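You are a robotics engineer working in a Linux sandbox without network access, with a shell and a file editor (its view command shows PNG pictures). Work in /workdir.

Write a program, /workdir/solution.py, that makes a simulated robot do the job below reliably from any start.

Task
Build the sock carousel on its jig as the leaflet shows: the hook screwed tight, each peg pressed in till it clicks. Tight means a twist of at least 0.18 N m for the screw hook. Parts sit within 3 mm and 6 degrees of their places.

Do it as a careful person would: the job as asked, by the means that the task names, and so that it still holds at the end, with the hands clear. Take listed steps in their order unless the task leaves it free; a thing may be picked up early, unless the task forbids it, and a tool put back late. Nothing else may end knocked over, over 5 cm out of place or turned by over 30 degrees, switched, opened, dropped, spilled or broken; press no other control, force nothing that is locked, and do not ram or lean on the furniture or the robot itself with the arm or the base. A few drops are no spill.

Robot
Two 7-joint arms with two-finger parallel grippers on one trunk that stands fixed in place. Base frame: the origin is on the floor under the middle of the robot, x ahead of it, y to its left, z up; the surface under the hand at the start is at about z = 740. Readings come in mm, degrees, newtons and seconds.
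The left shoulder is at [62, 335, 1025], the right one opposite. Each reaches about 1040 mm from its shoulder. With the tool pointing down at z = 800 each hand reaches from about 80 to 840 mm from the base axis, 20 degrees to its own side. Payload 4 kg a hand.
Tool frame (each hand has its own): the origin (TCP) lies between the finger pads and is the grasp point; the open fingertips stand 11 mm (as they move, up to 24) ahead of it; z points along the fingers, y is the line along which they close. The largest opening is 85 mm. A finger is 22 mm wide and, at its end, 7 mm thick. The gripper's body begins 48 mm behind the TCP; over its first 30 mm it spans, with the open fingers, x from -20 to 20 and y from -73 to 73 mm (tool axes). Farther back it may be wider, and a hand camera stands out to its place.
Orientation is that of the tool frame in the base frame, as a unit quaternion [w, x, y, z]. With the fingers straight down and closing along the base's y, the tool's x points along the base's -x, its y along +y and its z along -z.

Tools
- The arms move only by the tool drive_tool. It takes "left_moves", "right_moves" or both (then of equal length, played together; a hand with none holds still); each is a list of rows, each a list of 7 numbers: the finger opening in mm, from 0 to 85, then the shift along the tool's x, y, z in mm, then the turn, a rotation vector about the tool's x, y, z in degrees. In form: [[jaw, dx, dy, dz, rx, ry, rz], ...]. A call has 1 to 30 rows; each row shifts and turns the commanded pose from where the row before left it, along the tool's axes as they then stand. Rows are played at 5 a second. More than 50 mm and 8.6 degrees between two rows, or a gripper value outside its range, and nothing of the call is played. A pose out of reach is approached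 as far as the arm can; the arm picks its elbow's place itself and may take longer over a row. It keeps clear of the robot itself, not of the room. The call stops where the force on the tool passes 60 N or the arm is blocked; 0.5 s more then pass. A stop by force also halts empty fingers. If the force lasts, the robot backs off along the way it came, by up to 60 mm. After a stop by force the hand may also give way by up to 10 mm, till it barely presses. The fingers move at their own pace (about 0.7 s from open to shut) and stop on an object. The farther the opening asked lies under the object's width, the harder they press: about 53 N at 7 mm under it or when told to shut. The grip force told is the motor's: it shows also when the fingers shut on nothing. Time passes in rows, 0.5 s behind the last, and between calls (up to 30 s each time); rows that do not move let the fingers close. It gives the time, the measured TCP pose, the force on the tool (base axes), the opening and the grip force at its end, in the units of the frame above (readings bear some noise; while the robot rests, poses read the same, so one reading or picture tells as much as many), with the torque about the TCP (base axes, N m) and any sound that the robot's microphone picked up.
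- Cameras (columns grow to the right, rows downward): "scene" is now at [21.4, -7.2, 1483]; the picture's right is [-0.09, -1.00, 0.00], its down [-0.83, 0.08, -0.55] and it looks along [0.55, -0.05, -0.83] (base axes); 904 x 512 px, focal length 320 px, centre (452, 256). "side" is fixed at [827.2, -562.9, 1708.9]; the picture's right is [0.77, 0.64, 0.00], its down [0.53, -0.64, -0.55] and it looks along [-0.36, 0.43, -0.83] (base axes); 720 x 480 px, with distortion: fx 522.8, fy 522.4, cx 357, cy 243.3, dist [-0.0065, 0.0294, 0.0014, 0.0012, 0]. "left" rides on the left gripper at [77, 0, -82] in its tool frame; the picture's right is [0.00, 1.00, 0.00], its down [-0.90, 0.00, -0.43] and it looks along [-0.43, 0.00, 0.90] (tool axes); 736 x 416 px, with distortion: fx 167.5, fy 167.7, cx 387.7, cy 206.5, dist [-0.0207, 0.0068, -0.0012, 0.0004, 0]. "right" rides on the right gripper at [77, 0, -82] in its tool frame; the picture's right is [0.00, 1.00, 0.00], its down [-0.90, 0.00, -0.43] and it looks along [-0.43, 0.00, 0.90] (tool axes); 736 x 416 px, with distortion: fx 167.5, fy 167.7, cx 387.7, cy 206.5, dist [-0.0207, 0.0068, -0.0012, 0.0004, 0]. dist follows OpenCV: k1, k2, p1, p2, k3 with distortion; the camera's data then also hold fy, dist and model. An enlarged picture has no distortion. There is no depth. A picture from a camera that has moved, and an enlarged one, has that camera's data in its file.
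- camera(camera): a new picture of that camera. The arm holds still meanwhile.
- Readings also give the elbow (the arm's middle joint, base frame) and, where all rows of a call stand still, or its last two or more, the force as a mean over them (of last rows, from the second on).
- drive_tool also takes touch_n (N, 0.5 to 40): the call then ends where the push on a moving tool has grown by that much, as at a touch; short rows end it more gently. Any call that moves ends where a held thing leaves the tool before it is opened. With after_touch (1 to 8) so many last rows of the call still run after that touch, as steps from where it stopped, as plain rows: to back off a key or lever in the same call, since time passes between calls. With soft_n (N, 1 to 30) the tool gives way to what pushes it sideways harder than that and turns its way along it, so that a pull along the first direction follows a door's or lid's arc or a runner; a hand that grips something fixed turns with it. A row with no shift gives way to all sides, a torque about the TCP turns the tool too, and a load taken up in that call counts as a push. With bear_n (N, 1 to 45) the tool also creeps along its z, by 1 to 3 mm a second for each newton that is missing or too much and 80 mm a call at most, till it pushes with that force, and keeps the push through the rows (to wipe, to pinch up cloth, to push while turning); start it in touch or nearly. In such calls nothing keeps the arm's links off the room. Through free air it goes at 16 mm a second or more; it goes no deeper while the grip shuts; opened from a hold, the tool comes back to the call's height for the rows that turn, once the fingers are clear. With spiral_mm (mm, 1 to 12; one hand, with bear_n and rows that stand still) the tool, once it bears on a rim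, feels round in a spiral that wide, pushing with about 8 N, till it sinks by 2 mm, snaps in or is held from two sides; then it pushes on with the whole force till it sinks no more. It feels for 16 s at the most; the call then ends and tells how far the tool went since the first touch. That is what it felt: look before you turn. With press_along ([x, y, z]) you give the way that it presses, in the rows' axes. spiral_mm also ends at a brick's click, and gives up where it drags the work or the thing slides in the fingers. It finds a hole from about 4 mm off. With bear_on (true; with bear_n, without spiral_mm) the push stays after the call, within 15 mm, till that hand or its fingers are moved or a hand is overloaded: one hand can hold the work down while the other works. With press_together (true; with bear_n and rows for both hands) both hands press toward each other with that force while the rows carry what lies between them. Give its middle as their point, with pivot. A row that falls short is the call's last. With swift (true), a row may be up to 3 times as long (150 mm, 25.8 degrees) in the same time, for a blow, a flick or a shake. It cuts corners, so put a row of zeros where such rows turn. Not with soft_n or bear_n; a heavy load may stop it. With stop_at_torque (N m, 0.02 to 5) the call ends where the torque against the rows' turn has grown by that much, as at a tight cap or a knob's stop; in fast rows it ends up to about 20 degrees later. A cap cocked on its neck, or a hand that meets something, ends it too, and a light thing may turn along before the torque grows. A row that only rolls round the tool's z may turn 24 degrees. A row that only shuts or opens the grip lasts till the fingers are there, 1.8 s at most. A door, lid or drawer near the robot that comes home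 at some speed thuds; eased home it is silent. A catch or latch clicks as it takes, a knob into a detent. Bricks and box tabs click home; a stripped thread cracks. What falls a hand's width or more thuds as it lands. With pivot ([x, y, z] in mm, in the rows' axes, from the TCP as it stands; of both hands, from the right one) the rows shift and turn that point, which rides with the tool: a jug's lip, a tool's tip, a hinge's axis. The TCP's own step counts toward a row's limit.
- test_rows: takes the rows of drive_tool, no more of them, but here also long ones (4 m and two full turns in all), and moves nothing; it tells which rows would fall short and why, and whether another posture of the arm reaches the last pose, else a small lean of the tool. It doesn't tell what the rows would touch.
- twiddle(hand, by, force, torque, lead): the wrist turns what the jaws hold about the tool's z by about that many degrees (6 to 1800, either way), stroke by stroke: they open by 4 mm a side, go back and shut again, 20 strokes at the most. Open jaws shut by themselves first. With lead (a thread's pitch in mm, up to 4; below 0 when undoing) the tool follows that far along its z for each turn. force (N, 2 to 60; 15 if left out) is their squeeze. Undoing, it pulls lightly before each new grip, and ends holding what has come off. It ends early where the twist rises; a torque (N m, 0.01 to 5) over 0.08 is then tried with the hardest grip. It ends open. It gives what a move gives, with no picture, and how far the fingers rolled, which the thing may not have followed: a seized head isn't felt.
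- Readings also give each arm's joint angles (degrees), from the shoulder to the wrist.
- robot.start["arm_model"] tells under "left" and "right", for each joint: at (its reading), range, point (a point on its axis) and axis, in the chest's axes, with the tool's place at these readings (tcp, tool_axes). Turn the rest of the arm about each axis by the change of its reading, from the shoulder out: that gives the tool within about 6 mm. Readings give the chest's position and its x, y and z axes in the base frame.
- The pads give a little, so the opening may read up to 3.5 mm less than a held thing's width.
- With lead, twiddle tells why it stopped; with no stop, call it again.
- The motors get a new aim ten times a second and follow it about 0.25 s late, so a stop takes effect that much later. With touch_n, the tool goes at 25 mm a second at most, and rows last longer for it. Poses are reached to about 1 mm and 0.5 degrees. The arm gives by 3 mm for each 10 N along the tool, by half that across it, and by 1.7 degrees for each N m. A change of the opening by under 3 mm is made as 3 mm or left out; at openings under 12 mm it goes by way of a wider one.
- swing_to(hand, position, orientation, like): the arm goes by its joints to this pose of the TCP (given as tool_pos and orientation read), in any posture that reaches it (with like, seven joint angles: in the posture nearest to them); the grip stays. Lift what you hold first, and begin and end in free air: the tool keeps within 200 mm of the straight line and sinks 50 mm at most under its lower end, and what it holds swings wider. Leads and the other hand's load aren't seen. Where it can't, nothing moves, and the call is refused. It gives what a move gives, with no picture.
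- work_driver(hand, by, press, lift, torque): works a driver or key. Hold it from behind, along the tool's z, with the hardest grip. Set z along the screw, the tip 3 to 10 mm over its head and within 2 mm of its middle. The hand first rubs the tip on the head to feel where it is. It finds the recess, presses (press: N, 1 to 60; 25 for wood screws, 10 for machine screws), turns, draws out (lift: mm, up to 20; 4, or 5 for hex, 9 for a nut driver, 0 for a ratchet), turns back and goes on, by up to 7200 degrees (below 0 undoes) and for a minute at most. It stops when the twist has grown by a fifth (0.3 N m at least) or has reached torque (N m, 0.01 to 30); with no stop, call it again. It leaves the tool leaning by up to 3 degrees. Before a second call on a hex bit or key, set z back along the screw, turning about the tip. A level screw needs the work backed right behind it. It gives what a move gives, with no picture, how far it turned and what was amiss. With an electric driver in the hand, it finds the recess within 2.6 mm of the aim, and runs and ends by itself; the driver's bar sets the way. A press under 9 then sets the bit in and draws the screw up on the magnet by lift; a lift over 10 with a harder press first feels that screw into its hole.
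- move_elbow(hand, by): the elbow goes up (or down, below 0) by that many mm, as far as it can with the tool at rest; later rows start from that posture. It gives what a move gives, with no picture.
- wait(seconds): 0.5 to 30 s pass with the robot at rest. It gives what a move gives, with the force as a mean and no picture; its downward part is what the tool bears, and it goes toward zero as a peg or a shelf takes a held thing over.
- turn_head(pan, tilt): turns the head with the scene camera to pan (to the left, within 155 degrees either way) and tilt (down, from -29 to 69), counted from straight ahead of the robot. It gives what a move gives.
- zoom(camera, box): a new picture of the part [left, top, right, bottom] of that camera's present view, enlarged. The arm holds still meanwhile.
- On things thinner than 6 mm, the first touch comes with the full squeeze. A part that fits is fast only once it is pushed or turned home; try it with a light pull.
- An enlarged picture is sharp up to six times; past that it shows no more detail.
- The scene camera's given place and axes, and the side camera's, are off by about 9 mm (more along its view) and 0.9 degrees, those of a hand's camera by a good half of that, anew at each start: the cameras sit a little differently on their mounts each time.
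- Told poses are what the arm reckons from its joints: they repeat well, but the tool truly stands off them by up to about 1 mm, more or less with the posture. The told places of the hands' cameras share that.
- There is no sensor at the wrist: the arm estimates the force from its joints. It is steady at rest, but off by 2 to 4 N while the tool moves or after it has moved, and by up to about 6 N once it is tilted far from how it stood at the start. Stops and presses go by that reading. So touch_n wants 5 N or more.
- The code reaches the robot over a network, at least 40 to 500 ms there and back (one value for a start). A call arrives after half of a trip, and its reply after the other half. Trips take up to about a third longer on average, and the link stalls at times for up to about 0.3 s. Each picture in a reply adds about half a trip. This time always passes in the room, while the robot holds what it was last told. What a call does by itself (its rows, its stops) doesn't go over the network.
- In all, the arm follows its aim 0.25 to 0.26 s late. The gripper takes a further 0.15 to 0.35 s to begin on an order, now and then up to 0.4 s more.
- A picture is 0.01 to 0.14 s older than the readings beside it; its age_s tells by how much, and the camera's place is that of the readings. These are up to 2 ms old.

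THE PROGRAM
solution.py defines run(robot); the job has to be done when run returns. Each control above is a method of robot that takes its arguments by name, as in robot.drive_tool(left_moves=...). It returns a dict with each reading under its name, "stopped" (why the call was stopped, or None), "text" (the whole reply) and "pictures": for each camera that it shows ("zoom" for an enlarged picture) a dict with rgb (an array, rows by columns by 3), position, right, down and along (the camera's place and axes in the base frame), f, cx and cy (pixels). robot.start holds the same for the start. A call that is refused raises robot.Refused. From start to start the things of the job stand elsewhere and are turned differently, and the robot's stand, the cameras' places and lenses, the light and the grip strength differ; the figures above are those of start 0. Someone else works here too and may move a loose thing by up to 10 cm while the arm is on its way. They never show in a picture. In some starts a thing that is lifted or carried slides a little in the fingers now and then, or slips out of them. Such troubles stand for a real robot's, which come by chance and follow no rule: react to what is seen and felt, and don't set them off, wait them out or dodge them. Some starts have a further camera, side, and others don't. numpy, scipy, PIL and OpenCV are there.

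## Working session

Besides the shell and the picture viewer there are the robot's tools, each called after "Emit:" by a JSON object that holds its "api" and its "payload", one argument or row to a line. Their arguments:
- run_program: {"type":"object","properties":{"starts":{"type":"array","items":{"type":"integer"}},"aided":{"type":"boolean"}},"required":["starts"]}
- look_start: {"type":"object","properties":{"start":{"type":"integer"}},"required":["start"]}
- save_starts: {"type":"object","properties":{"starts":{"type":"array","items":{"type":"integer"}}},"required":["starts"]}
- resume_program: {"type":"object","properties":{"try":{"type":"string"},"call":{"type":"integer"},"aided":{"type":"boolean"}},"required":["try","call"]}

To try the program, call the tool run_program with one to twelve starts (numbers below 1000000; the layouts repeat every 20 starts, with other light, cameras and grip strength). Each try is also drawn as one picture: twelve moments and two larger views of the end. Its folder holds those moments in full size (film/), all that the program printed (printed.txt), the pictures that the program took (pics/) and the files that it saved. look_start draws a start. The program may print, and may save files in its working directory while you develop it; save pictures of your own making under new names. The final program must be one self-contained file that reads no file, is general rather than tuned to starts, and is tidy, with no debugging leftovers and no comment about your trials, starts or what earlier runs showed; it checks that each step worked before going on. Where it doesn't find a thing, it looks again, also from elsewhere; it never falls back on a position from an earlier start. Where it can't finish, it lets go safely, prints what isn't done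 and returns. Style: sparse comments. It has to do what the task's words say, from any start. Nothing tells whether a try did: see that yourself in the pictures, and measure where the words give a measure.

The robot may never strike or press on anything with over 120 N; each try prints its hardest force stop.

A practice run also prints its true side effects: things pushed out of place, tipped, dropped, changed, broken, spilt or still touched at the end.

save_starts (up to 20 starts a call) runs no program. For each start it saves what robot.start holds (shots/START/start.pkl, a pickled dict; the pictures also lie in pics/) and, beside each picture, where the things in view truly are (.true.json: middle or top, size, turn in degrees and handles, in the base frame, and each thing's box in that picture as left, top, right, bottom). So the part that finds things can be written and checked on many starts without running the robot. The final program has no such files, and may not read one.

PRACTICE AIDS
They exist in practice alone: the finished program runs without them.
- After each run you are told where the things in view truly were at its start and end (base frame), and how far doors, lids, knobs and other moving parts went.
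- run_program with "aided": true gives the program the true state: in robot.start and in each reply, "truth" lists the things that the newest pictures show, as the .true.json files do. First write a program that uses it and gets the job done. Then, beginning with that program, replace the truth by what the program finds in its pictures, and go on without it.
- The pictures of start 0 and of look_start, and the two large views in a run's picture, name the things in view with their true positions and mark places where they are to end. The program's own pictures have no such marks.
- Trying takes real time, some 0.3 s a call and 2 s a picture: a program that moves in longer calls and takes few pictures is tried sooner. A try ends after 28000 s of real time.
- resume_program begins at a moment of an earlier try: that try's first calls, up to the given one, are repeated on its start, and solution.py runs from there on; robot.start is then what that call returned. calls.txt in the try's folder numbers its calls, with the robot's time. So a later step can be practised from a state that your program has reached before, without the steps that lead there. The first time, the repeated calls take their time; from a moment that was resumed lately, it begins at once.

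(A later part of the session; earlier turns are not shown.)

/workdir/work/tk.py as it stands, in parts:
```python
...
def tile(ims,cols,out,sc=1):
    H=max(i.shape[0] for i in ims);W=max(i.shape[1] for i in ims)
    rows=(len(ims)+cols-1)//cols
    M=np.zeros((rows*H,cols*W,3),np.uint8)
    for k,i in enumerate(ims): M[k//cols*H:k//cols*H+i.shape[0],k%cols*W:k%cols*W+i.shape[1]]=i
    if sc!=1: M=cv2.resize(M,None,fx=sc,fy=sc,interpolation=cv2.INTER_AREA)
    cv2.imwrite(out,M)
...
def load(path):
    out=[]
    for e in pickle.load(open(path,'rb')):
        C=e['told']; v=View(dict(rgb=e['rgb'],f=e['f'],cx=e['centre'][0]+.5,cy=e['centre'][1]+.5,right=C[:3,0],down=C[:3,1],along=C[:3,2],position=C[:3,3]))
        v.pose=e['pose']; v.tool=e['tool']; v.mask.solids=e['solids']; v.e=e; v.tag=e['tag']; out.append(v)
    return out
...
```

Emit:
{"api": "run_program", "payload": {
  "starts": [0,1,2,3,4,5,6,7,8,9],
  "aided": true
}}

```text
start 0: the program ran to its end; ended at 33 s after 20 calls; force stops 0; side effects: none; picture: runs/020_start0/film.png
truly, at the start (base frame, mm): carousel hub middle [621.0, -120.0, 763.0], turned 48.0 degrees; carousel arm middle [403.0, 220.0, 746.0], turned 57.0 degrees; carousel arm middle [657.0, 194.0, 746.0], turned -67.0 degrees; carousel arm middle [517.0, 270.0, 746.0], turned -108.0 degrees; carousel arm middle [725.0, 437.0, 746.0], turned -78.0 degrees; hub cover middle [487.0, -458.0, 745.0], turned 24.0 degrees; red hanging peg middle [410.0, -183.0, 787.0], turned -87.0 degrees; yellow hanging peg middle [473.0, -229.0, 787.0], turned -87.0 degrees; red hanging peg middle [475.0, -279.0, 787.0], turned -87.0 degrees; yellow hanging peg middle [419.0, -333.0, 787.0], turned -87.0 degrees; red hanging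 peg middle [413.0, -233.0, 787.0], turned -87.0 degrees; yellow hanging peg middle [470.0, -179.0, 787.0], turned -87.0 degrees; red hanging peg middle [416.0, -283.0, 787.0], turned -87.0 degrees; yellow hanging peg middle [478.0, -329.0, 787.0], turned -87.0 degrees; screw hook middle [581.0, -246.0, 751.0], turned 168.0 degrees; peg rest middle [444.0, -256.0, 775.0], turned -87.0 degrees
truly, at the end (base frame, mm): carousel hub middle [621.0, -120.0, 763.0], turned 48.0 degrees; carousel arm middle [403.0, 220.0, 746.0], turned 57.0 degrees; carousel arm middle [657.0, 194.0, 746.0], turned -67.0 degrees; carousel arm middle [517.0, 270.0, 746.0], turned -108.0 degrees; carousel arm middle [725.0, 437.0, 746.0], turned -78.0 degrees; hub cover middle [487.0, -458.0, 745.0], turned 24.0 degrees; red hanging peg middle [410.0, -183.0, 787.0], turned -87.0 degrees; yellow hanging peg middle [473.0, -229.0, 787.0], turned -87.0 degrees; red hanging peg middle [475.0, -279.0, 787.0], turned -87.0 degrees; yellow hanging peg middle [419.0, -333.0, 787.0], turned -87.0 degrees; red hanging peg middle [413.0, -233.0, 787.0], turned -87.0 degrees; yellow hanging peg middle [470.0, -179.0, 787.0], turned -87.0 degrees; red hanging peg middle [416.0, -283.0, 787.0], turned -87.0 degrees; yellow hanging peg middle [478.0, -329.0, 787.0], turned -87.0 degrees; screw hook middle [581.0, -246.0, 751.0], turned 168.0 degrees; peg rest middle [444.0, -256.0, 775.0], turned -87.0 degrees

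start 1: the program ran to its end; ended at 31 s after 20 calls; force stops 0; side effects: none; picture: runs/020_start1/film.png
truly, at the start (base frame, mm): carousel hub middle [640.0, -14.0, 763.0], turned 86.0 degrees; carousel arm middle [455.0, 357.0, 746.0], turned -172.0 degrees; carousel arm middle [314.0, 304.0, 746.0], turned 90.0 degrees; carousel arm middle [448.0, 215.0, 746.0], turned -120.0 degrees; carousel arm middle [573.0, 225.0, 746.0], turned 41.0 degrees; hub cover middle [710.0, -257.0, 745.0], turned -79.0 degrees; red hanging peg middle [471.0, -215.0, 787.0], turned -80.0 degrees; yellow hanging peg middle [539.0, -254.0, 787.0], turned -80.0 degrees; red hanging peg middle [548.0, -303.0, 787.0], turned -80.0 degrees; yellow hanging peg middle [498.0, -363.0, 787.0], turned -80.0 degrees; red hanging peg middle [480.0, -264.0, 787.0], turned -80.0 degrees; yellow hanging peg middle [530.0, -205.0, 787.0], turned -80.0 degrees; red hanging peg middle [489.0, -314.0, 787.0], turned -80.0 degrees; yellow hanging peg middle [557.0, -352.0, 787.0], turned -80.0 degrees; screw hook middle [445.0, -485.0, 751.0], turned -96.0 degrees; peg rest middle [514.0, -284.0, 775.0], turned -80.0 degrees
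truly, at the end (base frame, mm): carousel hub middle [640.0, -14.0, 763.0], turned 86.0 degrees; carousel arm middle [455.0, 357.0, 746.0], turned -172.0 degrees; carousel arm middle [314.0, 304.0, 746.0], turned 90.0 degrees; carousel arm middle [448.0, 215.0, 746.0], turned -120.0 degrees; carousel arm middle [573.0, 225.0, 746.0], turned 41.0 degrees; hub cover middle [710.0, -257.0, 745.0], turned -79.0 degrees; red hanging peg middle [471.0, -215.0, 787.0], turned -80.0 degrees; yellow hanging peg middle [539.0, -254.0, 787.0], turned -80.0 degrees; red hanging peg middle [548.0, -303.0, 787.0], turned -80.0 degrees; yellow hanging peg middle [498.0, -363.0, 787.0], turned -80.0 degrees; red hanging peg middle [480.0, -264.0, 787.0], turned -80.0 degrees; yellow hanging peg middle [530.0, -205.0, 787.0], turned -80.0 degrees; red hanging peg middle [489.0, -314.0, 787.0], turned -80.0 degrees; yellow hanging peg middle [557.0, -352.0, 787.0], turned -80.0 degrees; screw hook middle [445.0, -485.0, 751.0], turned -96.0 degrees; peg rest middle [514.0, -284.0, 775.0], turned -80.0 degrees

start 2: the program ran to its end; ended at 33 s after 20 calls; force stops 0; side effects: none; picture: runs/020_start2/film.png
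truly, at the start (base frame, mm): carousel hub middle [495.0, -275.0, 763.0], turned -48.0 degrees; carousel arm middle [226.0, 167.0, 746.0], turned -113.0 degrees; carousel arm middle [574.0, 167.0, 746.0], turned -112.0 degrees; carousel arm middle [385.0, 333.0, 746.0], turned -64.0 degrees; carousel arm middle [399.0, 134.0, 746.0], turned -3.0 degrees; hub cover middle [243.0, -345.0, 745.0], turned -142.0 degrees; red hanging peg middle [334.0, -297.0, 787.0], turned -85.0 degrees; yellow hanging peg middle [397.0, -342.0, 787.0], turned -85.0 degrees; red hanging peg middle [401.0, -392.0, 787.0], turned -85.0 degrees; yellow hanging peg middle [346.0, -447.0, 787.0], turned -85.0 degrees; red hanging peg middle [338.0, -347.0, 787.0], turned -85.0 degrees; yellow hanging peg middle [394.0, -292.0, 787.0], turned -85.0 degrees; red hanging peg middle [342.0, -397.0, 787.0], turned -85.0 degrees; yellow hanging peg middle [405.0, -442.0, 787.0], turned -85.0 degrees; screw hook middle [539.0, -448.0, 751.0], turned -11.0 degrees; peg rest middle [370.0, -370.0, 775.0], turned -85.0 degrees
truly, at the end (base frame, mm): carousel hub middle [495.0, -275.0, 763.0], turned -48.0 degrees; carousel arm middle [226.0, 167.0, 746.0], turned -113.0 degrees; carousel arm middle [574.0, 167.0, 746.0], turned -112.0 degrees; carousel arm middle [385.0, 333.0, 746.0], turned -64.0 degrees; carousel arm middle [399.0, 134.0, 746.0], turned -3.0 degrees; hub cover middle [243.0, -345.0, 745.0], turned -142.0 degrees; red hanging peg middle [334.0, -297.0, 787.0], turned -85.0 degrees; yellow hanging peg middle [397.0, -342.0, 787.0], turned -85.0 degrees; red hanging peg middle [401.0, -392.0, 787.0], turned -85.0 degrees; yellow hanging peg middle [346.0, -447.0, 787.0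], turned -85.0 degrees; red hanging peg middle [338.0, -347.0, 787.0], turned -85.0 degrees; yellow hanging peg middle [394.0, -292.0, 787.0], turned -85.0 degrees; red hanging peg middle [342.0, -397.0, 787.0], turned -85.0 degrees; yellow hanging peg middle [405.0, -442.0, 787.0], turned -85.0 degrees; screw hook middle [539.0, -448.0, 751.0], turned -11.0 degrees; peg rest middle [370.0, -370.0, 775.0], turned -85.0 degrees

start 3: the program ran to its end; ended at 28 s after 20 calls; force stops 0; side effects: none; picture: runs/020_start3/film.png
truly, at the start (base frame, mm): carousel hub middle [340.0, -133.0, 763.0], turned -144.0 degrees; carousel arm middle [366.0, 289.0, 746.0], turned 60.0 degrees; carousel arm middle [266.0, 203.0, 746.0], turned 77.0 degrees; carousel arm middle [461.0, 362.0, 746.0], turned -88.0 degrees; carousel arm middle [578.0, 284.0, 746.0], turned -59.0 degrees; hub cover middle [369.0, -414.0, 745.0], turned -161.0 degrees; red hanging peg middle [437.0, -152.0, 787.0], turned -89.0 degrees; yellow hanging peg middle [498.0, -201.0, 787.0], turned -89.0 degrees; red hanging peg middle [499.0, -251.0, 787.0], turned -89.0 degrees; yellow hanging peg middle [440.0, -302.0, 787.0], turned -89.0 degrees; red hanging peg middle [438.0, -202.0, 787.0], turned -89.0 degrees; yellow hanging peg middle [497.0, -151.0, 787.0], turned -89.0 degrees; red hanging peg middle [439.0, -252.0, 787.0], turned -89.0 degrees; yellow hanging peg middle [500.0, -301.0, 787.0], turned -89.0 degrees; screw hook middle [612.0, -135.0, 751.0], turned -21.0 degrees; peg rest middle [468.0, -227.0, 775.0], turned -89.0 degrees
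truly, at the end (base frame, mm): carousel hub middle [340.0, -133.0, 763.0], turned -144.0 degrees; carousel arm middle [366.0, 289.0, 746.0], turned 60.0 degrees; carousel arm middle [266.0, 203.0, 746.0], turned 77.0 degrees; carousel arm middle [461.0, 362.0, 746.0], turned -88.0 degrees; carousel arm middle [578.0, 284.0, 746.0], turned -59.0 degrees; hub cover middle [369.0, -414.0, 745.0], turned -161.0 degrees; red hanging peg middle [437.0, -152.0, 787.0], turned -89.0 degrees; yellow hanging peg middle [498.0, -201.0, 787.0], turned -89.0 degrees; red hanging peg middle [499.0, -251.0, 787.0], turned -89.0 degrees; yellow hanging peg middle [440.0, -302.0, 787.0], turned -89.0 degrees; red hanging peg middle [438.0, -202.0, 787.0], turned -89.0 degrees; yellow hanging peg middle [497.0, -151.0, 787.0], turned -89.0 degrees; red hanging peg middle [439.0, -252.0, 787.0], turned -89.0 degrees; yellow hanging peg middle [500.0, -301.0, 787.0], turned -89.0 degrees; screw hook middle [612.0, -135.0, 751.0], turned -21.0 degrees; peg rest middle [468.0, -227.0, 775.0], turned -89.0 degrees

start 4: the program ran to its end; ended at 31 s after 20 calls; force stops 0; side effects: none; picture: runs/020_start4/film.png
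truly, at the start (base frame, mm): carousel hub middle [590.0, -112.0, 763.0], turned 114.0 degrees; carousel arm middle [493.0, 245.0, 746.0], turned -80.0 degrees; carousel arm middle [620.0, 342.0, 746.0], turned 63.0 degrees; carousel arm middle [579.0, 109.0, 746.0], turned -59.0 degrees; carousel arm middle [345.0, 233.0, 746.0], turned 63.0 degrees; hub cover middle [279.0, -395.0, 745.0], turned -83.0 degrees; red hanging peg middle [401.0, -182.0, 787.0], turned -102.0 degrees; yellow hanging peg middle [449.0, -243.0, 787.0], turned -102.0 degrees; red hanging peg middle [439.0, -292.0, 787.0], turned -102.0 degrees; yellow hanging peg middle [369.0, -328.0, 787.0], turned -102.0 degrees; red hanging peg middle [391.0, -231.0, 787.0], turned -102.0 degrees; yellow hanging peg middle [460.0, -194.0, 787.0], turned -102.0 degrees; red hanging peg middle [380.0, -279.0, 787.0], turned -102.0 degrees; yellow hanging peg middle [428.0, -341.0, 787.0], turned -102.0 degrees; screw hook middle [528.0, -490.0, 751.0], turned 178.0 degrees; peg rest middle [415.0, -261.0, 775.0], turned -102.0 degrees
truly, at the end (base frame, mm): carousel hub middle [590.0, -112.0, 763.0], turned 114.0 degrees; carousel arm middle [493.0, 245.0, 746.0], turned -80.0 degrees; carousel arm middle [620.0, 342.0, 746.0], turned 63.0 degrees; carousel arm middle [579.0, 109.0, 746.0], turned -59.0 degrees; carousel arm middle [345.0, 233.0, 746.0], turned 63.0 degrees; hub cover middle [279.0, -395.0, 745.0], turned -83.0 degrees; red hanging peg middle [401.0, -182.0, 787.0], turned -102.0 degrees; yellow hanging peg middle [449.0, -243.0, 787.0], turned -102.0 degrees; red hanging peg middle [439.0, -292.0, 787.0], turned -102.0 degrees; yellow hanging peg middle [369.0, -328.0,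 787.0], turned -102.0 degrees; red hanging peg middle [391.0, -231.0, 787.0], turned -102.0 degrees; yellow hanging peg middle [460.0, -194.0, 787.0], turned -102.0 degrees; red hanging peg middle [380.0, -279.0, 787.0], turned -102.0 degrees; yellow hanging peg middle [428.0, -341.0, 787.0], turned -102.0 degrees; screw hook middle [528.0, -490.0, 751.0], turned 178.0 degrees; peg rest middle [415.0, -261.0, 775.0], turned -102.0 degrees

start 5: the program ran to its end; ended at 30 s after 20 calls; force stops 0; side effects: none; picture: runs/020_start5/film.png
truly, at the start (base frame, mm): carousel hub middle [258.0, -79.0, 763.0], turned 175.0 degrees; carousel arm middle [280.0, 426.0, 746.0], turned -29.0 degrees; carousel arm middle [422.0, 306.0, 746.0], turned -4.0 degrees; carousel arm middle [393.0, 434.0, 746.0], turned 88.0 degrees; carousel arm middle [539.0, 433.0, 746.0], turned -87.0 degrees; hub cover middle [624.0, -229.0, 745.0], turned 156.0 degrees; red hanging peg middle [344.0, -113.0, 787.0], turned -76.0 degrees; yellow hanging peg middle [415.0, -147.0, 787.0], turned -76.0 degrees; red hanging peg middle [426.0, -196.0, 787.0], turned -76.0 degrees; yellow hanging peg middle [380.0, -259.0, 787.0], turned -76.0 degrees; red hanging peg middle [356.0, -162.0, 787.0], turned -76.0 degrees; yellow hanging peg middle [403.0, -99.0, 787.0], turned -76.0 degrees; red hanging peg middle [368.0, -210.0, 787.0], turned -76.0 degrees; yellow hanging peg middle [438.0, -244.0, 787.0], turned -76.0 degrees; screw hook middle [552.0, -108.0, 751.0], turned 128.0 degrees; peg rest middle [391.0, -179.0, 775.0], turned -76.0 degrees
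truly, at the end (base frame, mm): carousel hub middle [258.0, -79.0, 763.0], turned 175.0 degrees; carousel arm middle [280.0, 426.0, 746.0], turned -29.0 degrees; carousel arm middle [422.0, 306.0, 746.0], turned -4.0 degrees; carousel arm middle [393.0, 434.0, 746.0], turned 88.0 degrees; carousel arm middle [539.0, 433.0, 746.0], turned -87.0 degrees; hub cover middle [624.0, -229.0, 745.0], turned 156.0 degrees; red hanging peg middle [344.0, -113.0, 787.0], turned -76.0 degrees; yellow hanging peg middle [415.0, -147.0, 787.0], turned -76.0 degrees; red hanging peg middle [426.0, -196.0, 787.0], turned -76.0 degrees; yellow hanging peg middle [380.0, -259.0, 787.0], turned -76.0 degrees; red hanging peg middle [356.0, -162.0, 787.0], turned -76.0 degrees; yellow hanging peg middle [403.0, -99.0, 787.0], turned -76.0 degrees; red hanging peg middle [368.0, -210.0, 787.0], turned -76.0 degrees; yellow hanging peg middle [438.0, -244.0, 787.0], turned -76.0 degrees; screw hook middle [552.0, -108.0, 751.0], turned 128.0 degrees; peg rest middle [391.0, -179.0, 775.0], turned -76.0 degrees

start 6: the program ran to its end; ended at 36 s after 20 calls; force stops 0; side effects: none; picture: runs/020_start6/film.png
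truly, at the start (base frame, mm): carousel hub middle [598.0, -140.0, 763.0], turned -175.0 degrees; carousel arm middle [400.0, 325.0, 746.0], turned 84.0 degrees; carousel arm middle [669.0, 204.0, 746.0], turned 163.0 degrees; carousel arm middle [491.0, 337.0, 746.0], turned 96.0 degrees; carousel arm middle [593.0, 470.0, 746.0], turned -123.0 degrees; hub cover middle [681.0, -300.0, 745.0], turned 121.0 degrees; red hanging peg middle [464.0, -166.0, 787.0], turned -92.0 degrees; yellow hanging peg middle [522.0, -218.0, 787.0], turned -92.0 degrees; red hanging peg middle [521.0, -267.0, 787.0], turned -92.0 degrees; yellow hanging peg middle [459.0, -316.0, 787.0], turned -92.0 degrees; red hanging peg middle [462.0, -216.0, 787.0], turned -92.0 degrees; yellow hanging peg middle [524.0, -168.0, 787.0], turned -92.0 degrees; red hanging peg middle [461.0, -266.0, 787.0], turned -92.0 degrees; yellow hanging peg middle [519.0, -317.0, 787.0], turned -92.0 degrees; screw hook middle [388.0, -256.0, 751.0], turned 3.0 degrees; peg rest middle [492.0, -242.0, 775.0], turned -92.0 degrees
truly, at the end (base frame, mm): carousel hub middle [598.0, -140.0, 763.0], turned -175.0 degrees; carousel arm middle [400.0, 325.0, 746.0], turned 84.0 degrees; carousel arm middle [669.0, 204.0, 746.0], turned 163.0 degrees; carousel arm middle [491.0, 337.0, 746.0], turned 96.0 degrees; carousel arm middle [593.0, 470.0, 746.0], turned -123.0 degrees; hub cover middle [681.0, -300.0, 745.0], turned 121.0 degrees; red hanging peg middle [464.0, -166.0, 787.0], turned -92.0 degrees; yellow hanging peg middle [522.0, -218.0, 787.0], turned -92.0 degrees; red hanging peg middle [521.0, -267.0, 787.0], turned -92.0 degrees; yellow hanging peg middle [459.0, -316.0, 787.0], turned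 -92.0 degrees; red hanging peg middle [462.0, -216.0, 787.0], turned -92.0 degrees; yellow hanging peg middle [524.0, -168.0, 787.0], turned -92.0 degrees; red hanging peg middle [461.0, -266.0, 787.0], turned -92.0 degrees; yellow hanging peg middle [519.0, -317.0, 787.0], turned -92.0 degrees; screw hook middle [388.0, -256.0, 751.0], turned 3.0 degrees; peg rest middle [492.0, -242.0, 775.0], turned -92.0 degrees

start 7: the program ran to its end; ended at 30 s after 20 calls; force stops 0; side effects: none; picture: runs/020_start7/film.png
truly, at the start (base frame, mm): carousel hub middle [554.0, -89.0, 763.0], turned -72.0 degrees; carousel arm middle [290.0, 349.0, 746.0], turned 93.0 degrees; carousel arm middle [367.0, 482.0, 746.0], turned 111.0 degrees; carousel arm middle [443.0, 328.0, 746.0], turned 100.0 degrees; carousel arm middle [565.0, 215.0, 746.0], turned -77.0 degrees; hub cover middle [531.0, -217.0, 745.0], turned 103.0 degrees; red hanging peg middle [362.0, -176.0, 787.0], turned -95.0 degrees; yellow hanging peg middle [418.0, -230.0, 787.0], turned -95.0 degrees; red hanging peg middle [413.0, -280.0, 787.0], turned -95.0 degrees; yellow hanging peg middle [349.0, -325.0, 787.0], turned -95.0 degrees; red hanging peg middle [358.0, -225.0, 787.0], turned -95.0 degrees; yellow hanging peg middle [422.0, -181.0, 787.0], turned -95.0 degrees; red hanging peg middle [354.0, -275.0, 787.0], turned -95.0 degrees; yellow hanging peg middle [409.0, -330.0, 787.0], turned -95.0 degrees; screw hook middle [211.0, -164.0, 751.0], turned 152.0 degrees; peg rest middle [386.0, -253.0, 775.0], turned -95.0 degrees
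truly, at the end (base frame, mm): carousel hub middle [554.0, -89.0, 763.0], turned -72.0 degrees; carousel arm middle [290.0, 349.0, 746.0], turned 93.0 degrees; carousel arm middle [367.0, 482.0, 746.0], turned 111.0 degrees; carousel arm middle [443.0, 328.0, 746.0], turned 100.0 degrees; carousel arm middle [565.0, 215.0, 746.0], turned -77.0 degrees; hub cover middle [531.0, -217.0, 745.0], turned 103.0 degrees; red hanging peg middle [362.0, -176.0, 787.0], turned -95.0 degrees; yellow hanging peg middle [418.0, -230.0, 787.0], turned -95.0 degrees; red hanging peg middle [413.0, -280.0, 787.0], turned -95.0 degrees; yellow hanging peg middle [349.0, -325.0, 787.0], turned -95.0 degrees; red hanging peg middle [358.0, -225.0, 787.0], turned -95.0 degrees; yellow hanging peg middle [422.0, -181.0, 787.0], turned -95.0 degrees; red hanging peg middle [354.0, -275.0, 787.0], turned -95.0 degrees; yellow hanging peg middle [409.0, -330.0, 787.0], turned -95.0 degrees; screw hook middle [211.0, -164.0, 751.0], turned 152.0 degrees; peg rest middle [386.0, -253.0, 775.0], turned -95.0 degrees

start 8: the program ran to its end; ended at 31 s after 20 calls; force stops 0; side effects: none; picture: runs/020_start8/film.png
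truly, at the start (base frame, mm): carousel hub middle [589.0, -136.0, 763.0], turned 53.0 degrees; carousel arm middle [349.0, 164.0, 746.0], turned -168.0 degrees; carousel arm middle [602.0, 40.0, 746.0], turned 79.0 degrees; carousel arm middle [324.0, 316.0, 746.0], turned -125.0 degrees; carousel arm middle [499.0, 259.0, 746.0], turned 29.0 degrees; hub cover middle [582.0, -291.0, 745.0], turned 172.0 degrees; red hanging peg middle [361.0, -237.0, 787.0], turned -115.0 degrees; yellow hanging peg middle [394.0, -308.0, 787.0], turned -115.0 degrees; red hanging peg middle [373.0, -353.0, 787.0], turned -115.0 degrees; yellow hanging peg middle [298.0, -373.0, 787.0], turned -115.0 degrees; red hanging peg middle [340.0, -282.0, 787.0], turned -115.0 degrees; yellow hanging peg middle [415.0, -262.0, 787.0], turned -115.0 degrees; red hanging peg middle [319.0, -328.0, 787.0], turned -115.0 degrees; yellow hanging peg middle [352.0, -398.0, 787.0], turned -115.0 degrees; screw hook middle [565.0, -404.0, 751.0], turned -62.0 degrees; carousel leaflet middle [779.0, 10.0, 873.0], turned -88.0 degrees
truly, at the end (base frame, mm): carousel hub middle [589.0, -136.0, 763.0], turned 53.0 degrees; carousel arm middle [349.0, 164.0, 746.0], turned -168.0 degrees; carousel arm middle [602.0, 40.0, 746.0], turned 79.0 degrees; carousel arm middle [324.0, 316.0, 746.0], turned -125.0 degrees; carousel arm middle [499.0, 259.0, 746.0], turned 29.0 degrees; hub cover middle [582.0, -291.0, 745.0], turned 172.0 degrees; red hanging peg middle [361.0, -237.0, 787.0], turned -115.0 degrees; yellow hanging peg middle [394.0, -308.0, 787.0], turned -115.0 degrees; red hanging peg middle [373.0, -353.0, 787.0], turned -115.0 degrees; yellow hanging peg middle [298.0, -373.0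, 787.0], turned -115.0 degrees; red hanging peg middle [340.0, -282.0, 787.0], turned -115.0 degrees; yellow hanging peg middle [415.0, -262.0, 787.0], turned -115.0 degrees; red hanging peg middle [319.0, -328.0, 787.0], turned -115.0 degrees; yellow hanging peg middle [352.0, -398.0, 787.0], turned -115.0 degrees; screw hook middle [565.0, -404.0, 751.0], turned -62.0 degrees; peg rest middle [356.0, -318.0, 775.0], turned -115.0 degrees

start 9: the program ran to its end; ended at 26 s after 20 calls; force stops 0; side effects: none; picture: runs/020_start9/film.png
truly, at the start (base frame, mm): carousel hub middle [413.0, -471.0, 763.0], turned -44.0 degrees; carousel arm middle [422.0, 275.0, 746.0], turned -103.0 degrees; carousel arm middle [504.0, 423.0, 746.0], turned 111.0 degrees; carousel arm middle [342.0, 331.0, 746.0], turned 102.0 degrees; carousel arm middle [626.0, 271.0, 746.0], turned 70.0 degrees; hub cover middle [663.0, -71.0, 745.0], turned -139.0 degrees; red hanging peg middle [349.0, -148.0, 787.0], turned -75.0 degrees; yellow hanging peg middle [419.0, -181.0, 787.0], turned -75.0 degrees; red hanging peg middle [432.0, -230.0, 787.0], turned -75.0 degrees; yellow hanging peg middle [386.0, -293.0, 787.0], turned -75.0 degrees; red hanging peg middle [361.0, -197.0, 787.0], turned -75.0 degrees; yellow hanging peg middle [407.0, -133.0, 787.0], turned -75.0 degrees; red hanging peg middle [374.0, -245.0, 787.0], turned -75.0 degrees; yellow hanging peg middle [445.0, -278.0, 787.0], turned -75.0 degrees; screw hook middle [578.0, -208.0, 751.0], turned 57.0 degrees; peg rest middle [397.0, -213.0, 775.0], turned -75.0 degrees
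truly, at the end (base frame, mm): carousel hub middle [413.0, -471.0, 763.0], turned -44.0 degrees; carousel arm middle [422.0, 275.0, 746.0], turned -103.0 degrees; carousel arm middle [504.0, 423.0, 746.0], turned 111.0 degrees; carousel arm middle [342.0, 331.0, 746.0], turned 102.0 degrees; carousel arm middle [626.0, 271.0, 746.0], turned 70.0 degrees; hub cover middle [663.0, -71.0, 745.0], turned -139.0 degrees; red hanging peg middle [349.0, -148.0, 787.0], turned -75.0 degrees; yellow hanging peg middle [419.0, -181.0, 787.0], turned -75.0 degrees; red hanging peg middle [432.0, -230.0, 787.0], turned -75.0 degrees; yellow hanging peg middle [386.0, -293.0, 787.0], turned -75.0 degrees; red hanging peg middle [361.0, -197.0, 787.0], turned -75.0 degrees; yellow hanging peg middle [407.0, -133.0, 787.0], turned -75.0 degrees; red hanging peg middle [374.0, -245.0, 787.0], turned -75.0 degrees; yellow hanging peg middle [445.0, -278.0, 787.0], turned -75.0 degrees; screw hook middle [578.0, -208.0, 751.0], turned 57.0 degrees; peg rest middle [397.0, -213.0, 775.0], turned -75.0 degrees
```

Emit:
{"api": "run_program", "payload": {
  "starts": [10,11,12,13,14,15,16,17,18,19],
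  "aided": true
}}

```text
start 10: the program ran to its end; ended at 28 s after 20 calls; force stops 0; side effects: none; picture: runs/021_start10/film.png
truly, at the start (base frame, mm): carousel hub middle [504.0, -286.0, 763.0], turned 96.0 degrees; carousel arm middle [256.0, 386.0, 746.0], turned -144.0 degrees; carousel arm middle [472.0, 373.0, 746.0], turned -84.0 degrees; carousel arm middle [387.0, 323.0, 746.0], turned -69.0 degrees; carousel arm middle [559.0, 276.0, 746.0], turned -86.0 degrees; hub cover middle [545.0, 28.0, 745.0], turned -174.0 degrees; red hanging peg middle [297.0, -147.0, 787.0], turned -93.0 degrees; yellow hanging peg middle [355.0, -200.0, 787.0], turned -93.0 degrees; red hanging peg middle [352.0, -250.0, 787.0], turned -93.0 degrees; yellow hanging peg middle [290.0, -297.0, 787.0], turned -93.0 degrees; red hanging peg middle [295.0, -197.0, 787.0], turned -93.0 degrees; yellow hanging peg middle [357.0, -150.0, 787.0], turned -93.0 degrees; red hanging peg middle [292.0, -247.0, 787.0], turned -93.0 degrees; yellow hanging peg middle [349.0, -300.0, 787.0], turned -93.0 degrees; screw hook middle [517.0, -107.0, 751.0], turned -11.0 degrees; carousel leaflet middle [708.0, 183.0, 873.0], turned -94.0 degrees
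truly, at the end (base frame, mm): carousel hub middle [504.0, -286.0, 763.0], turned 96.0 degrees; carousel arm middle [256.0, 386.0, 746.0], turned -144.0 degrees; carousel arm middle [472.0, 373.0, 746.0], turned -84.0 degrees; carousel arm middle [387.0, 323.0, 746.0], turned -69.0 degrees; carousel arm middle [559.0, 276.0, 746.0], turned -86.0 degrees; hub cover middle [545.0, 28.0, 745.0], turned -174.0 degrees; red hanging peg middle [297.0, -147.0, 787.0], turned -93.0 degrees; yellow hanging peg middle [355.0, -200.0, 787.0], turned -93.0 degrees; red hanging peg middle [352.0, -250.0, 787.0], turned -93.0 degrees; yellow hanging peg middle [290.0, -297.0, 787.0], turned -93.0 degrees; red hanging peg middle [295.0, -197.0, 787.0], turned -93.0 degrees; yellow hanging peg middle [357.0, -150.0, 787.0], turned -93.0 degrees; red hanging peg middle [292.0, -247.0, 787.0], turned -93.0 degrees; yellow hanging peg middle [349.0, -300.0, 787.0], turned -93.0 degrees; screw hook middle [517.0, -107.0, 751.0], turned -11.0 degrees; peg rest middle [323.0, -224.0, 775.0], turned -93.0 degrees

start 11: the program ran to its end; ended at 33 s after 20 calls; force stops 0; side effects: none; picture: runs/021_start11/film.png
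truly, at the start (base frame, mm): carousel hub middle [693.0, -17.0, 763.0], turned 108.0 degrees; carousel arm middle [558.0, 374.0, 746.0], turned 54.0 degrees; carousel arm middle [380.0, 366.0, 746.0], turned 56.0 degrees; carousel arm middle [703.0, 269.0, 746.0], turned 102.0 degrees; carousel arm middle [565.0, 150.0, 746.0], turned -11.0 degrees; hub cover middle [562.0, -502.0, 745.0], turned 9.0 degrees; red hanging peg middle [498.0, -178.0, 787.0], turned -91.0 degrees; yellow hanging peg middle [557.0, -229.0, 787.0], turned -91.0 degrees; red hanging peg middle [556.0, -279.0, 787.0], turned -91.0 degrees; yellow hanging peg middle [495.0, -328.0, 787.0], turned -91.0 degrees; red hanging peg middle [497.0, -228.0, 787.0], turned -91.0 degrees; yellow hanging peg middle [558.0, -179.0, 787.0], turned -91.0 degrees; red hanging peg middle [496.0, -278.0, 787.0], turned -91.0 degrees; yellow hanging peg middle [555.0, -329.0, 787.0], turned -91.0 degrees; screw hook middle [429.0, -496.0, 751.0], turned -39.0 degrees; peg rest middle [527.0, -253.0, 775.0], turned -91.0 degrees
truly, at the end (base frame, mm): carousel hub middle [693.0, -17.0, 763.0], turned 108.0 degrees; carousel arm middle [558.0, 374.0, 746.0], turned 54.0 degrees; carousel arm middle [380.0, 366.0, 746.0], turned 56.0 degrees; carousel arm middle [703.0, 269.0, 746.0], turned 102.0 degrees; carousel arm middle [565.0, 150.0, 746.0], turned -11.0 degrees; hub cover middle [562.0, -502.0, 745.0], turned 9.0 degrees; red hanging peg middle [498.0, -178.0, 787.0], turned -91.0 degrees; yellow hanging peg middle [557.0, -229.0, 787.0], turned -91.0 degrees; red hanging peg middle [556.0, -279.0, 787.0], turned -91.0 degrees; yellow hanging peg middle [495.0, -328.0, 787.0], turned -91.0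 degrees; red hanging peg middle [497.0, -228.0, 787.0], turned -91.0 degrees; yellow hanging peg middle [558.0, -179.0, 787.0], turned -91.0 degrees; red hanging peg middle [496.0, -278.0, 787.0], turned -91.0 degrees; yellow hanging peg middle [555.0, -329.0, 787.0], turned -91.0 degrees; screw hook middle [429.0, -496.0, 751.0], turned -39.0 degrees; peg rest middle [527.0, -253.0, 775.0], turned -91.0 degrees

start 12: the program ran to its end; ended at 30 s after 20 calls; force stops 0; side effects: none; picture: runs/021_start12/film.png
truly, at the start (base frame, mm): carousel hub middle [586.0, 169.0, 763.0], turned -162.0 degrees; carousel arm middle [314.0, 302.0, 746.0], turned -3.0 degrees; carousel arm middle [448.0, 415.0, 746.0], turned 56.0 degrees; carousel arm middle [290.0, 462.0, 746.0], turned 85.0 degrees; carousel arm middle [438.0, 517.0, 746.0], turned 1.0 degrees; hub cover middle [316.0, -355.0, 745.0], turned 146.0 degrees; red hanging peg middle [343.0, -79.0, 787.0], turned -97.0 degrees; yellow hanging peg middle [397.0, -136.0, 787.0], turned -97.0 degrees; red hanging peg middle [391.0, -186.0, 787.0], turned -97.0 degrees; yellow hanging peg middle [325.0, -228.0, 787.0], turned -97.0 degrees; red hanging peg middle [337.0, -129.0, 787.0], turned -97.0 degrees; yellow hanging peg middle [403.0, -86.0, 787.0], turned -97.0 degrees; red hanging peg middle [331.0, -178.0, 787.0], turned -97.0 degrees; yellow hanging peg middle [384.0, -235.0, 787.0], turned -97.0 degrees; screw hook middle [507.0, -58.0, 751.0], turned -139.0 degrees; peg rest middle [364.0, -157.0, 775.0], turned -97.0 degrees
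truly, at the end (base frame, mm): carousel hub middle [586.0, 169.0, 763.0], turned -162.0 degrees; carousel arm middle [314.0, 302.0, 746.0], turned -3.0 degrees; carousel arm middle [448.0, 415.0, 746.0], turned 56.0 degrees; carousel arm middle [290.0, 462.0, 746.0], turned 85.0 degrees; carousel arm middle [438.0, 517.0, 746.0], turned 1.0 degrees; hub cover middle [316.0, -355.0, 745.0], turned 146.0 degrees; red hanging peg middle [343.0, -79.0, 787.0], turned -97.0 degrees; yellow hanging peg middle [397.0, -136.0, 787.0], turned -97.0 degrees; red hanging peg middle [391.0, -186.0, 787.0], turned -97.0 degrees; yellow hanging peg middle [325.0, -228.0, 787.0], turned -97.0 degrees; red hanging peg middle [337.0, -129.0, 787.0], turned -97.0 degrees; yellow hanging peg middle [403.0, -86.0, 787.0], turned -97.0 degrees; red hanging peg middle [331.0, -178.0, 787.0], turned -97.0 degrees; yellow hanging peg middle [384.0, -235.0, 787.0], turned -97.0 degrees; screw hook middle [507.0, -58.0, 751.0], turned -139.0 degrees; peg rest middle [364.0, -157.0, 775.0], turned -97.0 degrees

start 13: the program ran to its end; ended at 28 s after 20 calls; force stops 0; side effects: none; picture: runs/021_start13/film.png
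truly, at the start (base frame, mm): carousel hub middle [671.0, 13.0, 763.0], turned -69.0 degrees; carousel arm middle [366.0, 294.0, 746.0], turned 73.0 degrees; carousel arm middle [515.0, 267.0, 746.0], turned -83.0 degrees; carousel arm middle [661.0, 314.0, 746.0], turned 105.0 degrees; carousel arm middle [585.0, 122.0, 746.0], turned 18.0 degrees; hub cover middle [699.0, -416.0, 745.0], turned -82.0 degrees; red hanging peg middle [403.0, -280.0, 787.0], turned -94.0 degrees; yellow hanging peg middle [459.0, -334.0, 787.0], turned -94.0 degrees; red hanging peg middle [455.0, -384.0, 787.0], turned -94.0 degrees; yellow hanging peg middle [392.0, -429.0, 787.0], turned -94.0 degrees; red hanging peg middle [399.0, -330.0, 787.0], turned -94.0 degrees; yellow hanging peg middle [463.0, -284.0, 787.0], turned -94.0 degrees; red hanging peg middle [396.0, -379.0, 787.0], turned -94.0 degrees; yellow hanging peg middle [452.0, -434.0, 787.0], turned -94.0 degrees; screw hook middle [555.0, -436.0, 751.0], turned -112.0 degrees; peg rest middle [427.0, -357.0, 775.0], turned -94.0 degrees
truly, at the end (base frame, mm): carousel hub middle [671.0, 13.0, 763.0], turned -69.0 degrees; carousel arm middle [366.0, 294.0, 746.0], turned 73.0 degrees; carousel arm middle [515.0, 267.0, 746.0], turned -83.0 degrees; carousel arm middle [661.0, 314.0, 746.0], turned 105.0 degrees; carousel arm middle [585.0, 122.0, 746.0], turned 18.0 degrees; hub cover middle [699.0, -416.0, 745.0], turned -82.0 degrees; red hanging peg middle [403.0, -280.0, 787.0], turned -94.0 degrees; yellow hanging peg middle [459.0, -334.0, 787.0], turned -94.0 degrees; red hanging peg middle [455.0, -384.0, 787.0], turned -94.0 degrees; yellow hanging peg middle [392.0, -429.0, 787.0], turned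 -94.0 degrees; red hanging peg middle [399.0, -330.0, 787.0], turned -94.0 degrees; yellow hanging peg middle [463.0, -284.0, 787.0], turned -94.0 degrees; red hanging peg middle [396.0, -379.0, 787.0], turned -94.0 degrees; yellow hanging peg middle [452.0, -434.0, 787.0], turned -94.0 degrees; screw hook middle [555.0, -436.0, 751.0], turned -112.0 degrees; peg rest middle [427.0, -357.0, 775.0], turned -94.0 degrees

start 14: the program ran to its end; ended at 40 s after 20 calls; force stops 0; side effects: none; picture: runs/021_start14/film.png
truly, at the start (base frame, mm): carousel hub middle [664.0, -112.0, 763.0], turned 61.0 degrees; carousel arm middle [690.0, 215.0, 746.0], turned 151.0 degrees; carousel arm middle [490.0, 308.0, 746.0], turned -119.0 degrees; carousel arm middle [588.0, 383.0, 746.0], turned -81.0 degrees; carousel arm middle [660.0, 369.0, 746.0], turned 100.0 degrees; hub cover middle [714.0, 0.0, 745.0], turned 89.0 degrees; red hanging peg middle [478.0, -146.0, 787.0], turned -79.0 degrees; yellow hanging peg middle [547.0, -183.0, 787.0], turned -79.0 degrees; red hanging peg middle [557.0, -232.0, 787.0], turned -79.0 degrees; yellow hanging peg middle [508.0, -293.0, 787.0], turned -79.0 degrees; red hanging peg middle [488.0, -195.0, 787.0], turned -79.0 degrees; yellow hanging peg middle [537.0, -134.0, 787.0], turned -79.0 degrees; red hanging peg middle [498.0, -244.0, 787.0], turned -79.0 degrees; yellow hanging peg middle [567.0, -281.0, 787.0], turned -79.0 degrees; screw hook middle [667.0, -287.0, 751.0], turned 162.0 degrees; peg rest middle [523.0, -213.0, 775.0], turned -79.0 degrees
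truly, at the end (base frame, mm): carousel hub middle [664.0, -112.0, 763.0], turned 61.0 degrees; carousel arm middle [690.0, 215.0, 746.0], turned 151.0 degrees; carousel arm middle [490.0, 308.0, 746.0], turned -119.0 degrees; carousel arm middle [588.0, 383.0, 746.0], turned -81.0 degrees; carousel arm middle [660.0, 369.0, 746.0], turned 100.0 degrees; hub cover middle [714.0, 0.0, 745.0], turned 89.0 degrees; red hanging peg middle [478.0, -146.0, 787.0], turned -79.0 degrees; yellow hanging peg middle [547.0, -183.0, 787.0], turned -79.0 degrees; red hanging peg middle [557.0, -232.0, 787.0], turned -79.0 degrees; yellow hanging peg middle [508.0, -293.0, 787.0], turned -79.0 degrees; red hanging peg middle [488.0, -195.0, 787.0], turned -79.0 degrees; yellow hanging peg middle [537.0, -134.0, 787.0], turned -79.0 degrees; red hanging peg middle [498.0, -244.0, 787.0], turned -79.0 degrees; yellow hanging peg middle [567.0, -281.0, 787.0], turned -79.0 degrees; screw hook middle [667.0, -287.0, 751.0], turned 162.0 degrees; peg rest middle [523.0, -213.0, 775.0], turned -79.0 degrees

start 15: the program ran to its end; ended at 32 s after 20 calls; force stops 0; side effects: none; picture: runs/021_start15/film.png
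truly, at the start (base frame, mm): carousel hub middle [618.0, -70.0, 763.0], turned -109.0 degrees; carousel arm middle [480.0, 273.0, 746.0], turned -99.0 degrees; carousel arm middle [388.0, 304.0, 746.0], turned -71.0 degrees; carousel arm middle [310.0, 385.0, 746.0], turned -95.0 degrees; carousel arm middle [595.0, 227.0, 746.0], turned 148.0 degrees; hub cover middle [428.0, -527.0, 745.0], turned -140.0 degrees; red hanging peg middle [470.0, -204.0, 787.0], turned -107.0 degrees; yellow hanging peg middle [513.0, -270.0, 787.0], turned -107.0 degrees; red hanging peg middle [499.0, -317.0, 787.0], turned -107.0 degrees; yellow hanging peg middle [427.0, -348.0, 787.0], turned -107.0 degrees; red hanging peg middle [456.0, -252.0, 787.0], turned -107.0 degrees; yellow hanging peg middle [528.0, -222.0, 787.0], turned -107.0 degrees; red hanging peg middle [441.0, -300.0, 787.0], turned -107.0 degrees; yellow hanging peg middle [484.0, -365.0, 787.0], turned -107.0 degrees; screw hook middle [313.0, -305.0, 751.0], turned -136.0 degrees; peg rest middle [477.0, -285.0, 775.0], turned -107.0 degrees
truly, at the end (base frame, mm): carousel hub middle [618.0, -70.0, 763.0], turned -109.0 degrees; carousel arm middle [480.0, 273.0, 746.0], turned -99.0 degrees; carousel arm middle [388.0, 304.0, 746.0], turned -71.0 degrees; carousel arm middle [310.0, 385.0, 746.0], turned -95.0 degrees; carousel arm middle [595.0, 227.0, 746.0], turned 148.0 degrees; hub cover middle [428.0, -527.0, 745.0], turned -140.0 degrees; red hanging peg middle [470.0, -204.0, 787.0], turned -107.0 degrees; yellow hanging peg middle [513.0, -270.0, 787.0], turned -107.0 degrees; red hanging peg middle [499.0, -317.0, 787.0], turned -107.0 degrees; yellow hanging peg middle [427.0, -348.0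, 787.0], turned -107.0 degrees; red hanging peg middle [456.0, -252.0, 787.0], turned -107.0 degrees; yellow hanging peg middle [528.0, -222.0, 787.0], turned -107.0 degrees; red hanging peg middle [441.0, -300.0, 787.0], turned -107.0 degrees; yellow hanging peg middle [484.0, -365.0, 787.0], turned -107.0 degrees; screw hook middle [313.0, -305.0, 751.0], turned -136.0 degrees; peg rest middle [477.0, -285.0, 775.0], turned -107.0 degrees

start 16: the program ran to its end; ended at 27 s after 20 calls; force stops 0; side effects: none; picture: runs/021_start16/film.png
truly, at the start (base frame, mm): carousel hub middle [396.0, -234.0, 763.0], turned -166.0 degrees; carousel arm middle [395.0, 343.0, 746.0], turned -80.0 degrees; carousel arm middle [499.0, 366.0, 746.0], turned -81.0 degrees; carousel arm middle [603.0, 220.0, 746.0], turned 138.0 degrees; carousel arm middle [614.0, 417.0, 746.0], turned 51.0 degrees; hub cover middle [710.0, 82.0, 745.0], turned -124.0 degrees; red hanging peg middle [485.0, -227.0, 787.0], turned -88.0 degrees; yellow hanging peg middle [546.0, -275.0, 787.0], turned -88.0 degrees; red hanging peg middle [548.0, -325.0, 787.0], turned -88.0 degrees; yellow hanging peg middle [489.0, -377.0, 787.0], turned -88.0 degrees; red hanging peg middle [486.0, -277.0, 787.0], turned -88.0 degrees; yellow hanging peg middle [545.0, -225.0, 787.0], turned -88.0 degrees; red hanging peg middle [488.0, -327.0, 787.0], turned -88.0 degrees; yellow hanging peg middle [549.0, -375.0, 787.0], turned -88.0 degrees; screw hook middle [717.0, -113.0, 751.0], turned -55.0 degrees; peg rest middle [517.0, -301.0, 775.0], turned -88.0 degrees
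truly, at the end (base frame, mm): carousel hub middle [396.0, -234.0, 763.0], turned -166.0 degrees; carousel arm middle [395.0, 343.0, 746.0], turned -80.0 degrees; carousel arm middle [499.0, 366.0, 746.0], turned -81.0 degrees; carousel arm middle [603.0, 220.0, 746.0], turned 138.0 degrees; carousel arm middle [614.0, 417.0, 746.0], turned 51.0 degrees; hub cover middle [710.0, 82.0, 745.0], turned -124.0 degrees; red hanging peg middle [485.0, -227.0, 787.0], turned -88.0 degrees; yellow hanging peg middle [546.0, -275.0, 787.0], turned -88.0 degrees; red hanging peg middle [548.0, -325.0, 787.0], turned -88.0 degrees; yellow hanging peg middle [489.0, -377.0, 787.0], turned -88.0 degrees; red hanging peg middle [486.0, -277.0, 787.0], turned -88.0 degrees; yellow hanging peg middle [545.0, -225.0, 787.0], turned -88.0 degrees; red hanging peg middle [488.0, -327.0, 787.0], turned -88.0 degrees; yellow hanging peg middle [549.0, -375.0, 787.0], turned -88.0 degrees; screw hook middle [717.0, -113.0, 751.0], turned -55.0 degrees; peg rest middle [517.0, -301.0, 775.0], turned -88.0 degrees

start 17: the program ran to its end; ended at 32 s after 20 calls; force stops 0; side effects: none; picture: runs/021_start17/film.png
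truly, at the start (base frame, mm): carousel hub middle [545.0, -52.0, 763.0], turned -144.0 degrees; carousel arm middle [332.0, 411.0, 746.0], turned 108.0 degrees; carousel arm middle [554.0, 105.0, 746.0], turned 139.0 degrees; carousel arm middle [362.0, 283.0, 746.0], turned 15.0 degrees; carousel arm middle [276.0, 192.0, 746.0], turned -155.0 degrees; hub cover middle [539.0, -169.0, 745.0], turned -75.0 degrees; red hanging peg middle [379.0, -299.0, 787.0], turned -61.0 degrees; yellow hanging peg middle [456.0, -313.0, 787.0], turned -61.0 degrees; red hanging peg middle [480.0, -357.0, 787.0], turned -61.0 degrees; yellow hanging peg middle [452.0, -430.0, 787.0], turned -61.0 degrees; red hanging peg middle [403.0, -343.0, 787.0], turned -61.0 degrees; yellow hanging peg middle [431.0, -270.0, 787.0], turned -61.0 degrees; red hanging peg middle [428.0, -386.0, 787.0], turned -61.0 degrees; yellow hanging peg middle [505.0, -400.0, 787.0], turned -61.0 degrees; screw hook middle [303.0, -149.0, 751.0], turned 72.0 degrees; peg rest middle [442.0, -350.0, 775.0], turned -61.0 degrees
truly, at the end (base frame, mm): carousel hub middle [545.0, -52.0, 763.0], turned -144.0 degrees; carousel arm middle [332.0, 411.0, 746.0], turned 108.0 degrees; carousel arm middle [554.0, 105.0, 746.0], turned 139.0 degrees; carousel arm middle [362.0, 283.0, 746.0], turned 15.0 degrees; carousel arm middle [276.0, 192.0, 746.0], turned -155.0 degrees; hub cover middle [539.0, -169.0, 745.0], turned -75.0 degrees; red hanging peg middle [379.0, -299.0, 787.0], turned -61.0 degrees; yellow hanging peg middle [456.0, -313.0, 787.0], turned -61.0 degrees; red hanging peg middle [480.0, -357.0, 787.0], turned -61.0 degrees; yellow hanging peg middle [452.0, -430.0, 787.0], turned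 -61.0 degrees; red hanging peg middle [403.0, -343.0, 787.0], turned -61.0 degrees; yellow hanging peg middle [431.0, -270.0, 787.0], turned -61.0 degrees; red hanging peg middle [428.0, -386.0, 787.0], turned -61.0 degrees; yellow hanging peg middle [505.0, -400.0, 787.0], turned -61.0 degrees; screw hook middle [303.0, -149.0, 751.0], turned 72.0 degrees; peg rest middle [442.0, -350.0, 775.0], turned -61.0 degrees

start 18: the program ran to its end; ended at 33 s after 20 calls; force stops 0; side effects: none; picture: runs/021_start18/film.png
truly, at the start (base frame, mm): carousel hub middle [503.0, -330.0, 763.0], turned -110.0 degrees; carousel arm middle [527.0, 431.0, 746.0], turned 72.0 degrees; carousel arm middle [651.0, 370.0, 746.0], turned 94.0 degrees; carousel arm middle [455.0, 384.0, 746.0], turned 94.0 degrees; carousel arm middle [769.0, 315.0, 746.0], turned -105.0 degrees; hub cover middle [804.0, 27.0, 745.0], turned -165.0 degrees; red hanging peg middle [586.0, -174.0, 787.0], turned -90.0 degrees; yellow hanging peg middle [646.0, -224.0, 787.0], turned -90.0 degrees; red hanging peg middle [646.0, -274.0, 787.0], turned -90.0 degrees; yellow hanging peg middle [586.0, -324.0, 787.0], turned -90.0 degrees; red hanging peg middle [586.0, -224.0, 787.0], turned -90.0 degrees; yellow hanging peg middle [646.0, -174.0, 787.0], turned -90.0 degrees; red hanging peg middle [586.0, -274.0, 787.0], turned -90.0 degrees; yellow hanging peg middle [646.0, -324.0, 787.0], turned -90.0 degrees; screw hook middle [774.0, -162.0, 751.0], turned 66.0 degrees; peg rest middle [616.0, -249.0, 775.0], turned -90.0 degrees
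truly, at the end (base frame, mm): carousel hub middle [503.0, -330.0, 763.0], turned -110.0 degrees; carousel arm middle [527.0, 431.0, 746.0], turned 72.0 degrees; carousel arm middle [651.0, 370.0, 746.0], turned 94.0 degrees; carousel arm middle [455.0, 384.0, 746.0], turned 94.0 degrees; carousel arm middle [769.0, 315.0, 746.0], turned -105.0 degrees; hub cover middle [804.0, 27.0, 745.0], turned -165.0 degrees; red hanging peg middle [586.0, -174.0, 787.0], turned -90.0 degrees; yellow hanging peg middle [646.0, -224.0, 787.0], turned -90.0 degrees; red hanging peg middle [646.0, -274.0, 787.0], turned -90.0 degrees; yellow hanging peg middle [586.0, -324.0, 787.0], turned -90.0 degrees; red hanging peg middle [586.0, -224.0, 787.0], turned -90.0 degrees; yellow hanging peg middle [646.0, -174.0, 787.0], turned -90.0 degrees; red hanging peg middle [586.0, -274.0, 787.0], turned -90.0 degrees; yellow hanging peg middle [646.0, -324.0, 787.0], turned -90.0 degrees; screw hook middle [774.0, -162.0, 751.0], turned 66.0 degrees; peg rest middle [616.0, -249.0, 775.0], turned -90.0 degrees

start 19: the program ran to its end; ended at 26 s after 20 calls; force stops 0; side effects: none; picture: runs/021_start19/film.png
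truly, at the start (base frame, mm): carousel hub middle [621.0, -234.0, 763.0], turned 16.0 degrees; carousel arm middle [484.0, 346.0, 746.0], turned -99.0 degrees; carousel arm middle [611.0, 376.0, 746.0], turned 4.0 degrees; carousel arm middle [620.0, -19.0, 746.0], turned 79.0 degrees; carousel arm middle [665.0, 233.0, 746.0], turned -177.0 degrees; hub cover middle [357.0, -180.0, 745.0], turned -92.0 degrees; red hanging peg middle [437.0, -291.0, 787.0], turned -76.0 degrees; yellow hanging peg middle [507.0, -325.0, 787.0], turned -76.0 degrees; red hanging peg middle [519.0, -374.0, 787.0], turned -76.0 degrees; yellow hanging peg middle [473.0, -437.0, 787.0], turned -76.0 degrees; red hanging peg middle [449.0, -340.0, 787.0], turned -76.0 degrees; yellow hanging peg middle [495.0, -277.0, 787.0], turned -76.0 degrees; red hanging peg middle [461.0, -388.0, 787.0], turned -76.0 degrees; yellow hanging peg middle [531.0, -423.0, 787.0], turned -76.0 degrees; screw hook middle [572.0, -143.0, 751.0], turned 77.0 degrees; peg rest middle [484.0, -357.0, 775.0], turned -76.0 degrees
truly, at the end (base frame, mm): carousel hub middle [621.0, -234.0, 763.0], turned 16.0 degrees; carousel arm middle [484.0, 346.0, 746.0], turned -99.0 degrees; carousel arm middle [611.0, 376.0, 746.0], turned 4.0 degrees; carousel arm middle [620.0, -19.0, 746.0], turned 79.0 degrees; carousel arm middle [665.0, 233.0, 746.0], turned -177.0 degrees; hub cover middle [357.0, -180.0, 745.0], turned -92.0 degrees; red hanging peg middle [437.0, -291.0, 787.0], turned -76.0 degrees; yellow hanging peg middle [507.0, -325.0, 787.0], turned -76.0 degrees; red hanging peg middle [519.0, -374.0, 787.0], turned -76.0 degrees; yellow hanging peg middle [473.0, -437.0, 787.0], turned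 -76.0 degrees; red hanging peg middle [449.0, -340.0, 787.0], turned -76.0 degrees; yellow hanging peg middle [495.0, -277.0, 787.0], turned -76.0 degrees; red hanging peg middle [461.0, -388.0, 787.0], turned -76.0 degrees; yellow hanging peg middle [531.0, -423.0, 787.0], turned -76.0 degrees; screw hook middle [572.0, -143.0, 751.0], turned 77.0 degrees; peg rest middle [484.0, -357.0, 775.0], turned -76.0 degrees
```

```bash
cd /workdir; cat runs/02[01]_start*/printed.txt | cut -c1-250; python - <<'E'
import sys; sys.path.insert(0,'work')
from tk import *
ims=[]
for s in (0,8,13):
    vs=load(glob.glob(f'runs/02[01]_start{s}/log.pkl')[0])
    ims+=[vs[k].rgb[:,:,::-1] for k in (0,1,4,5)]
tile(ims,4,'work/m0.png',.55)
E
```

```text
(no output)
```

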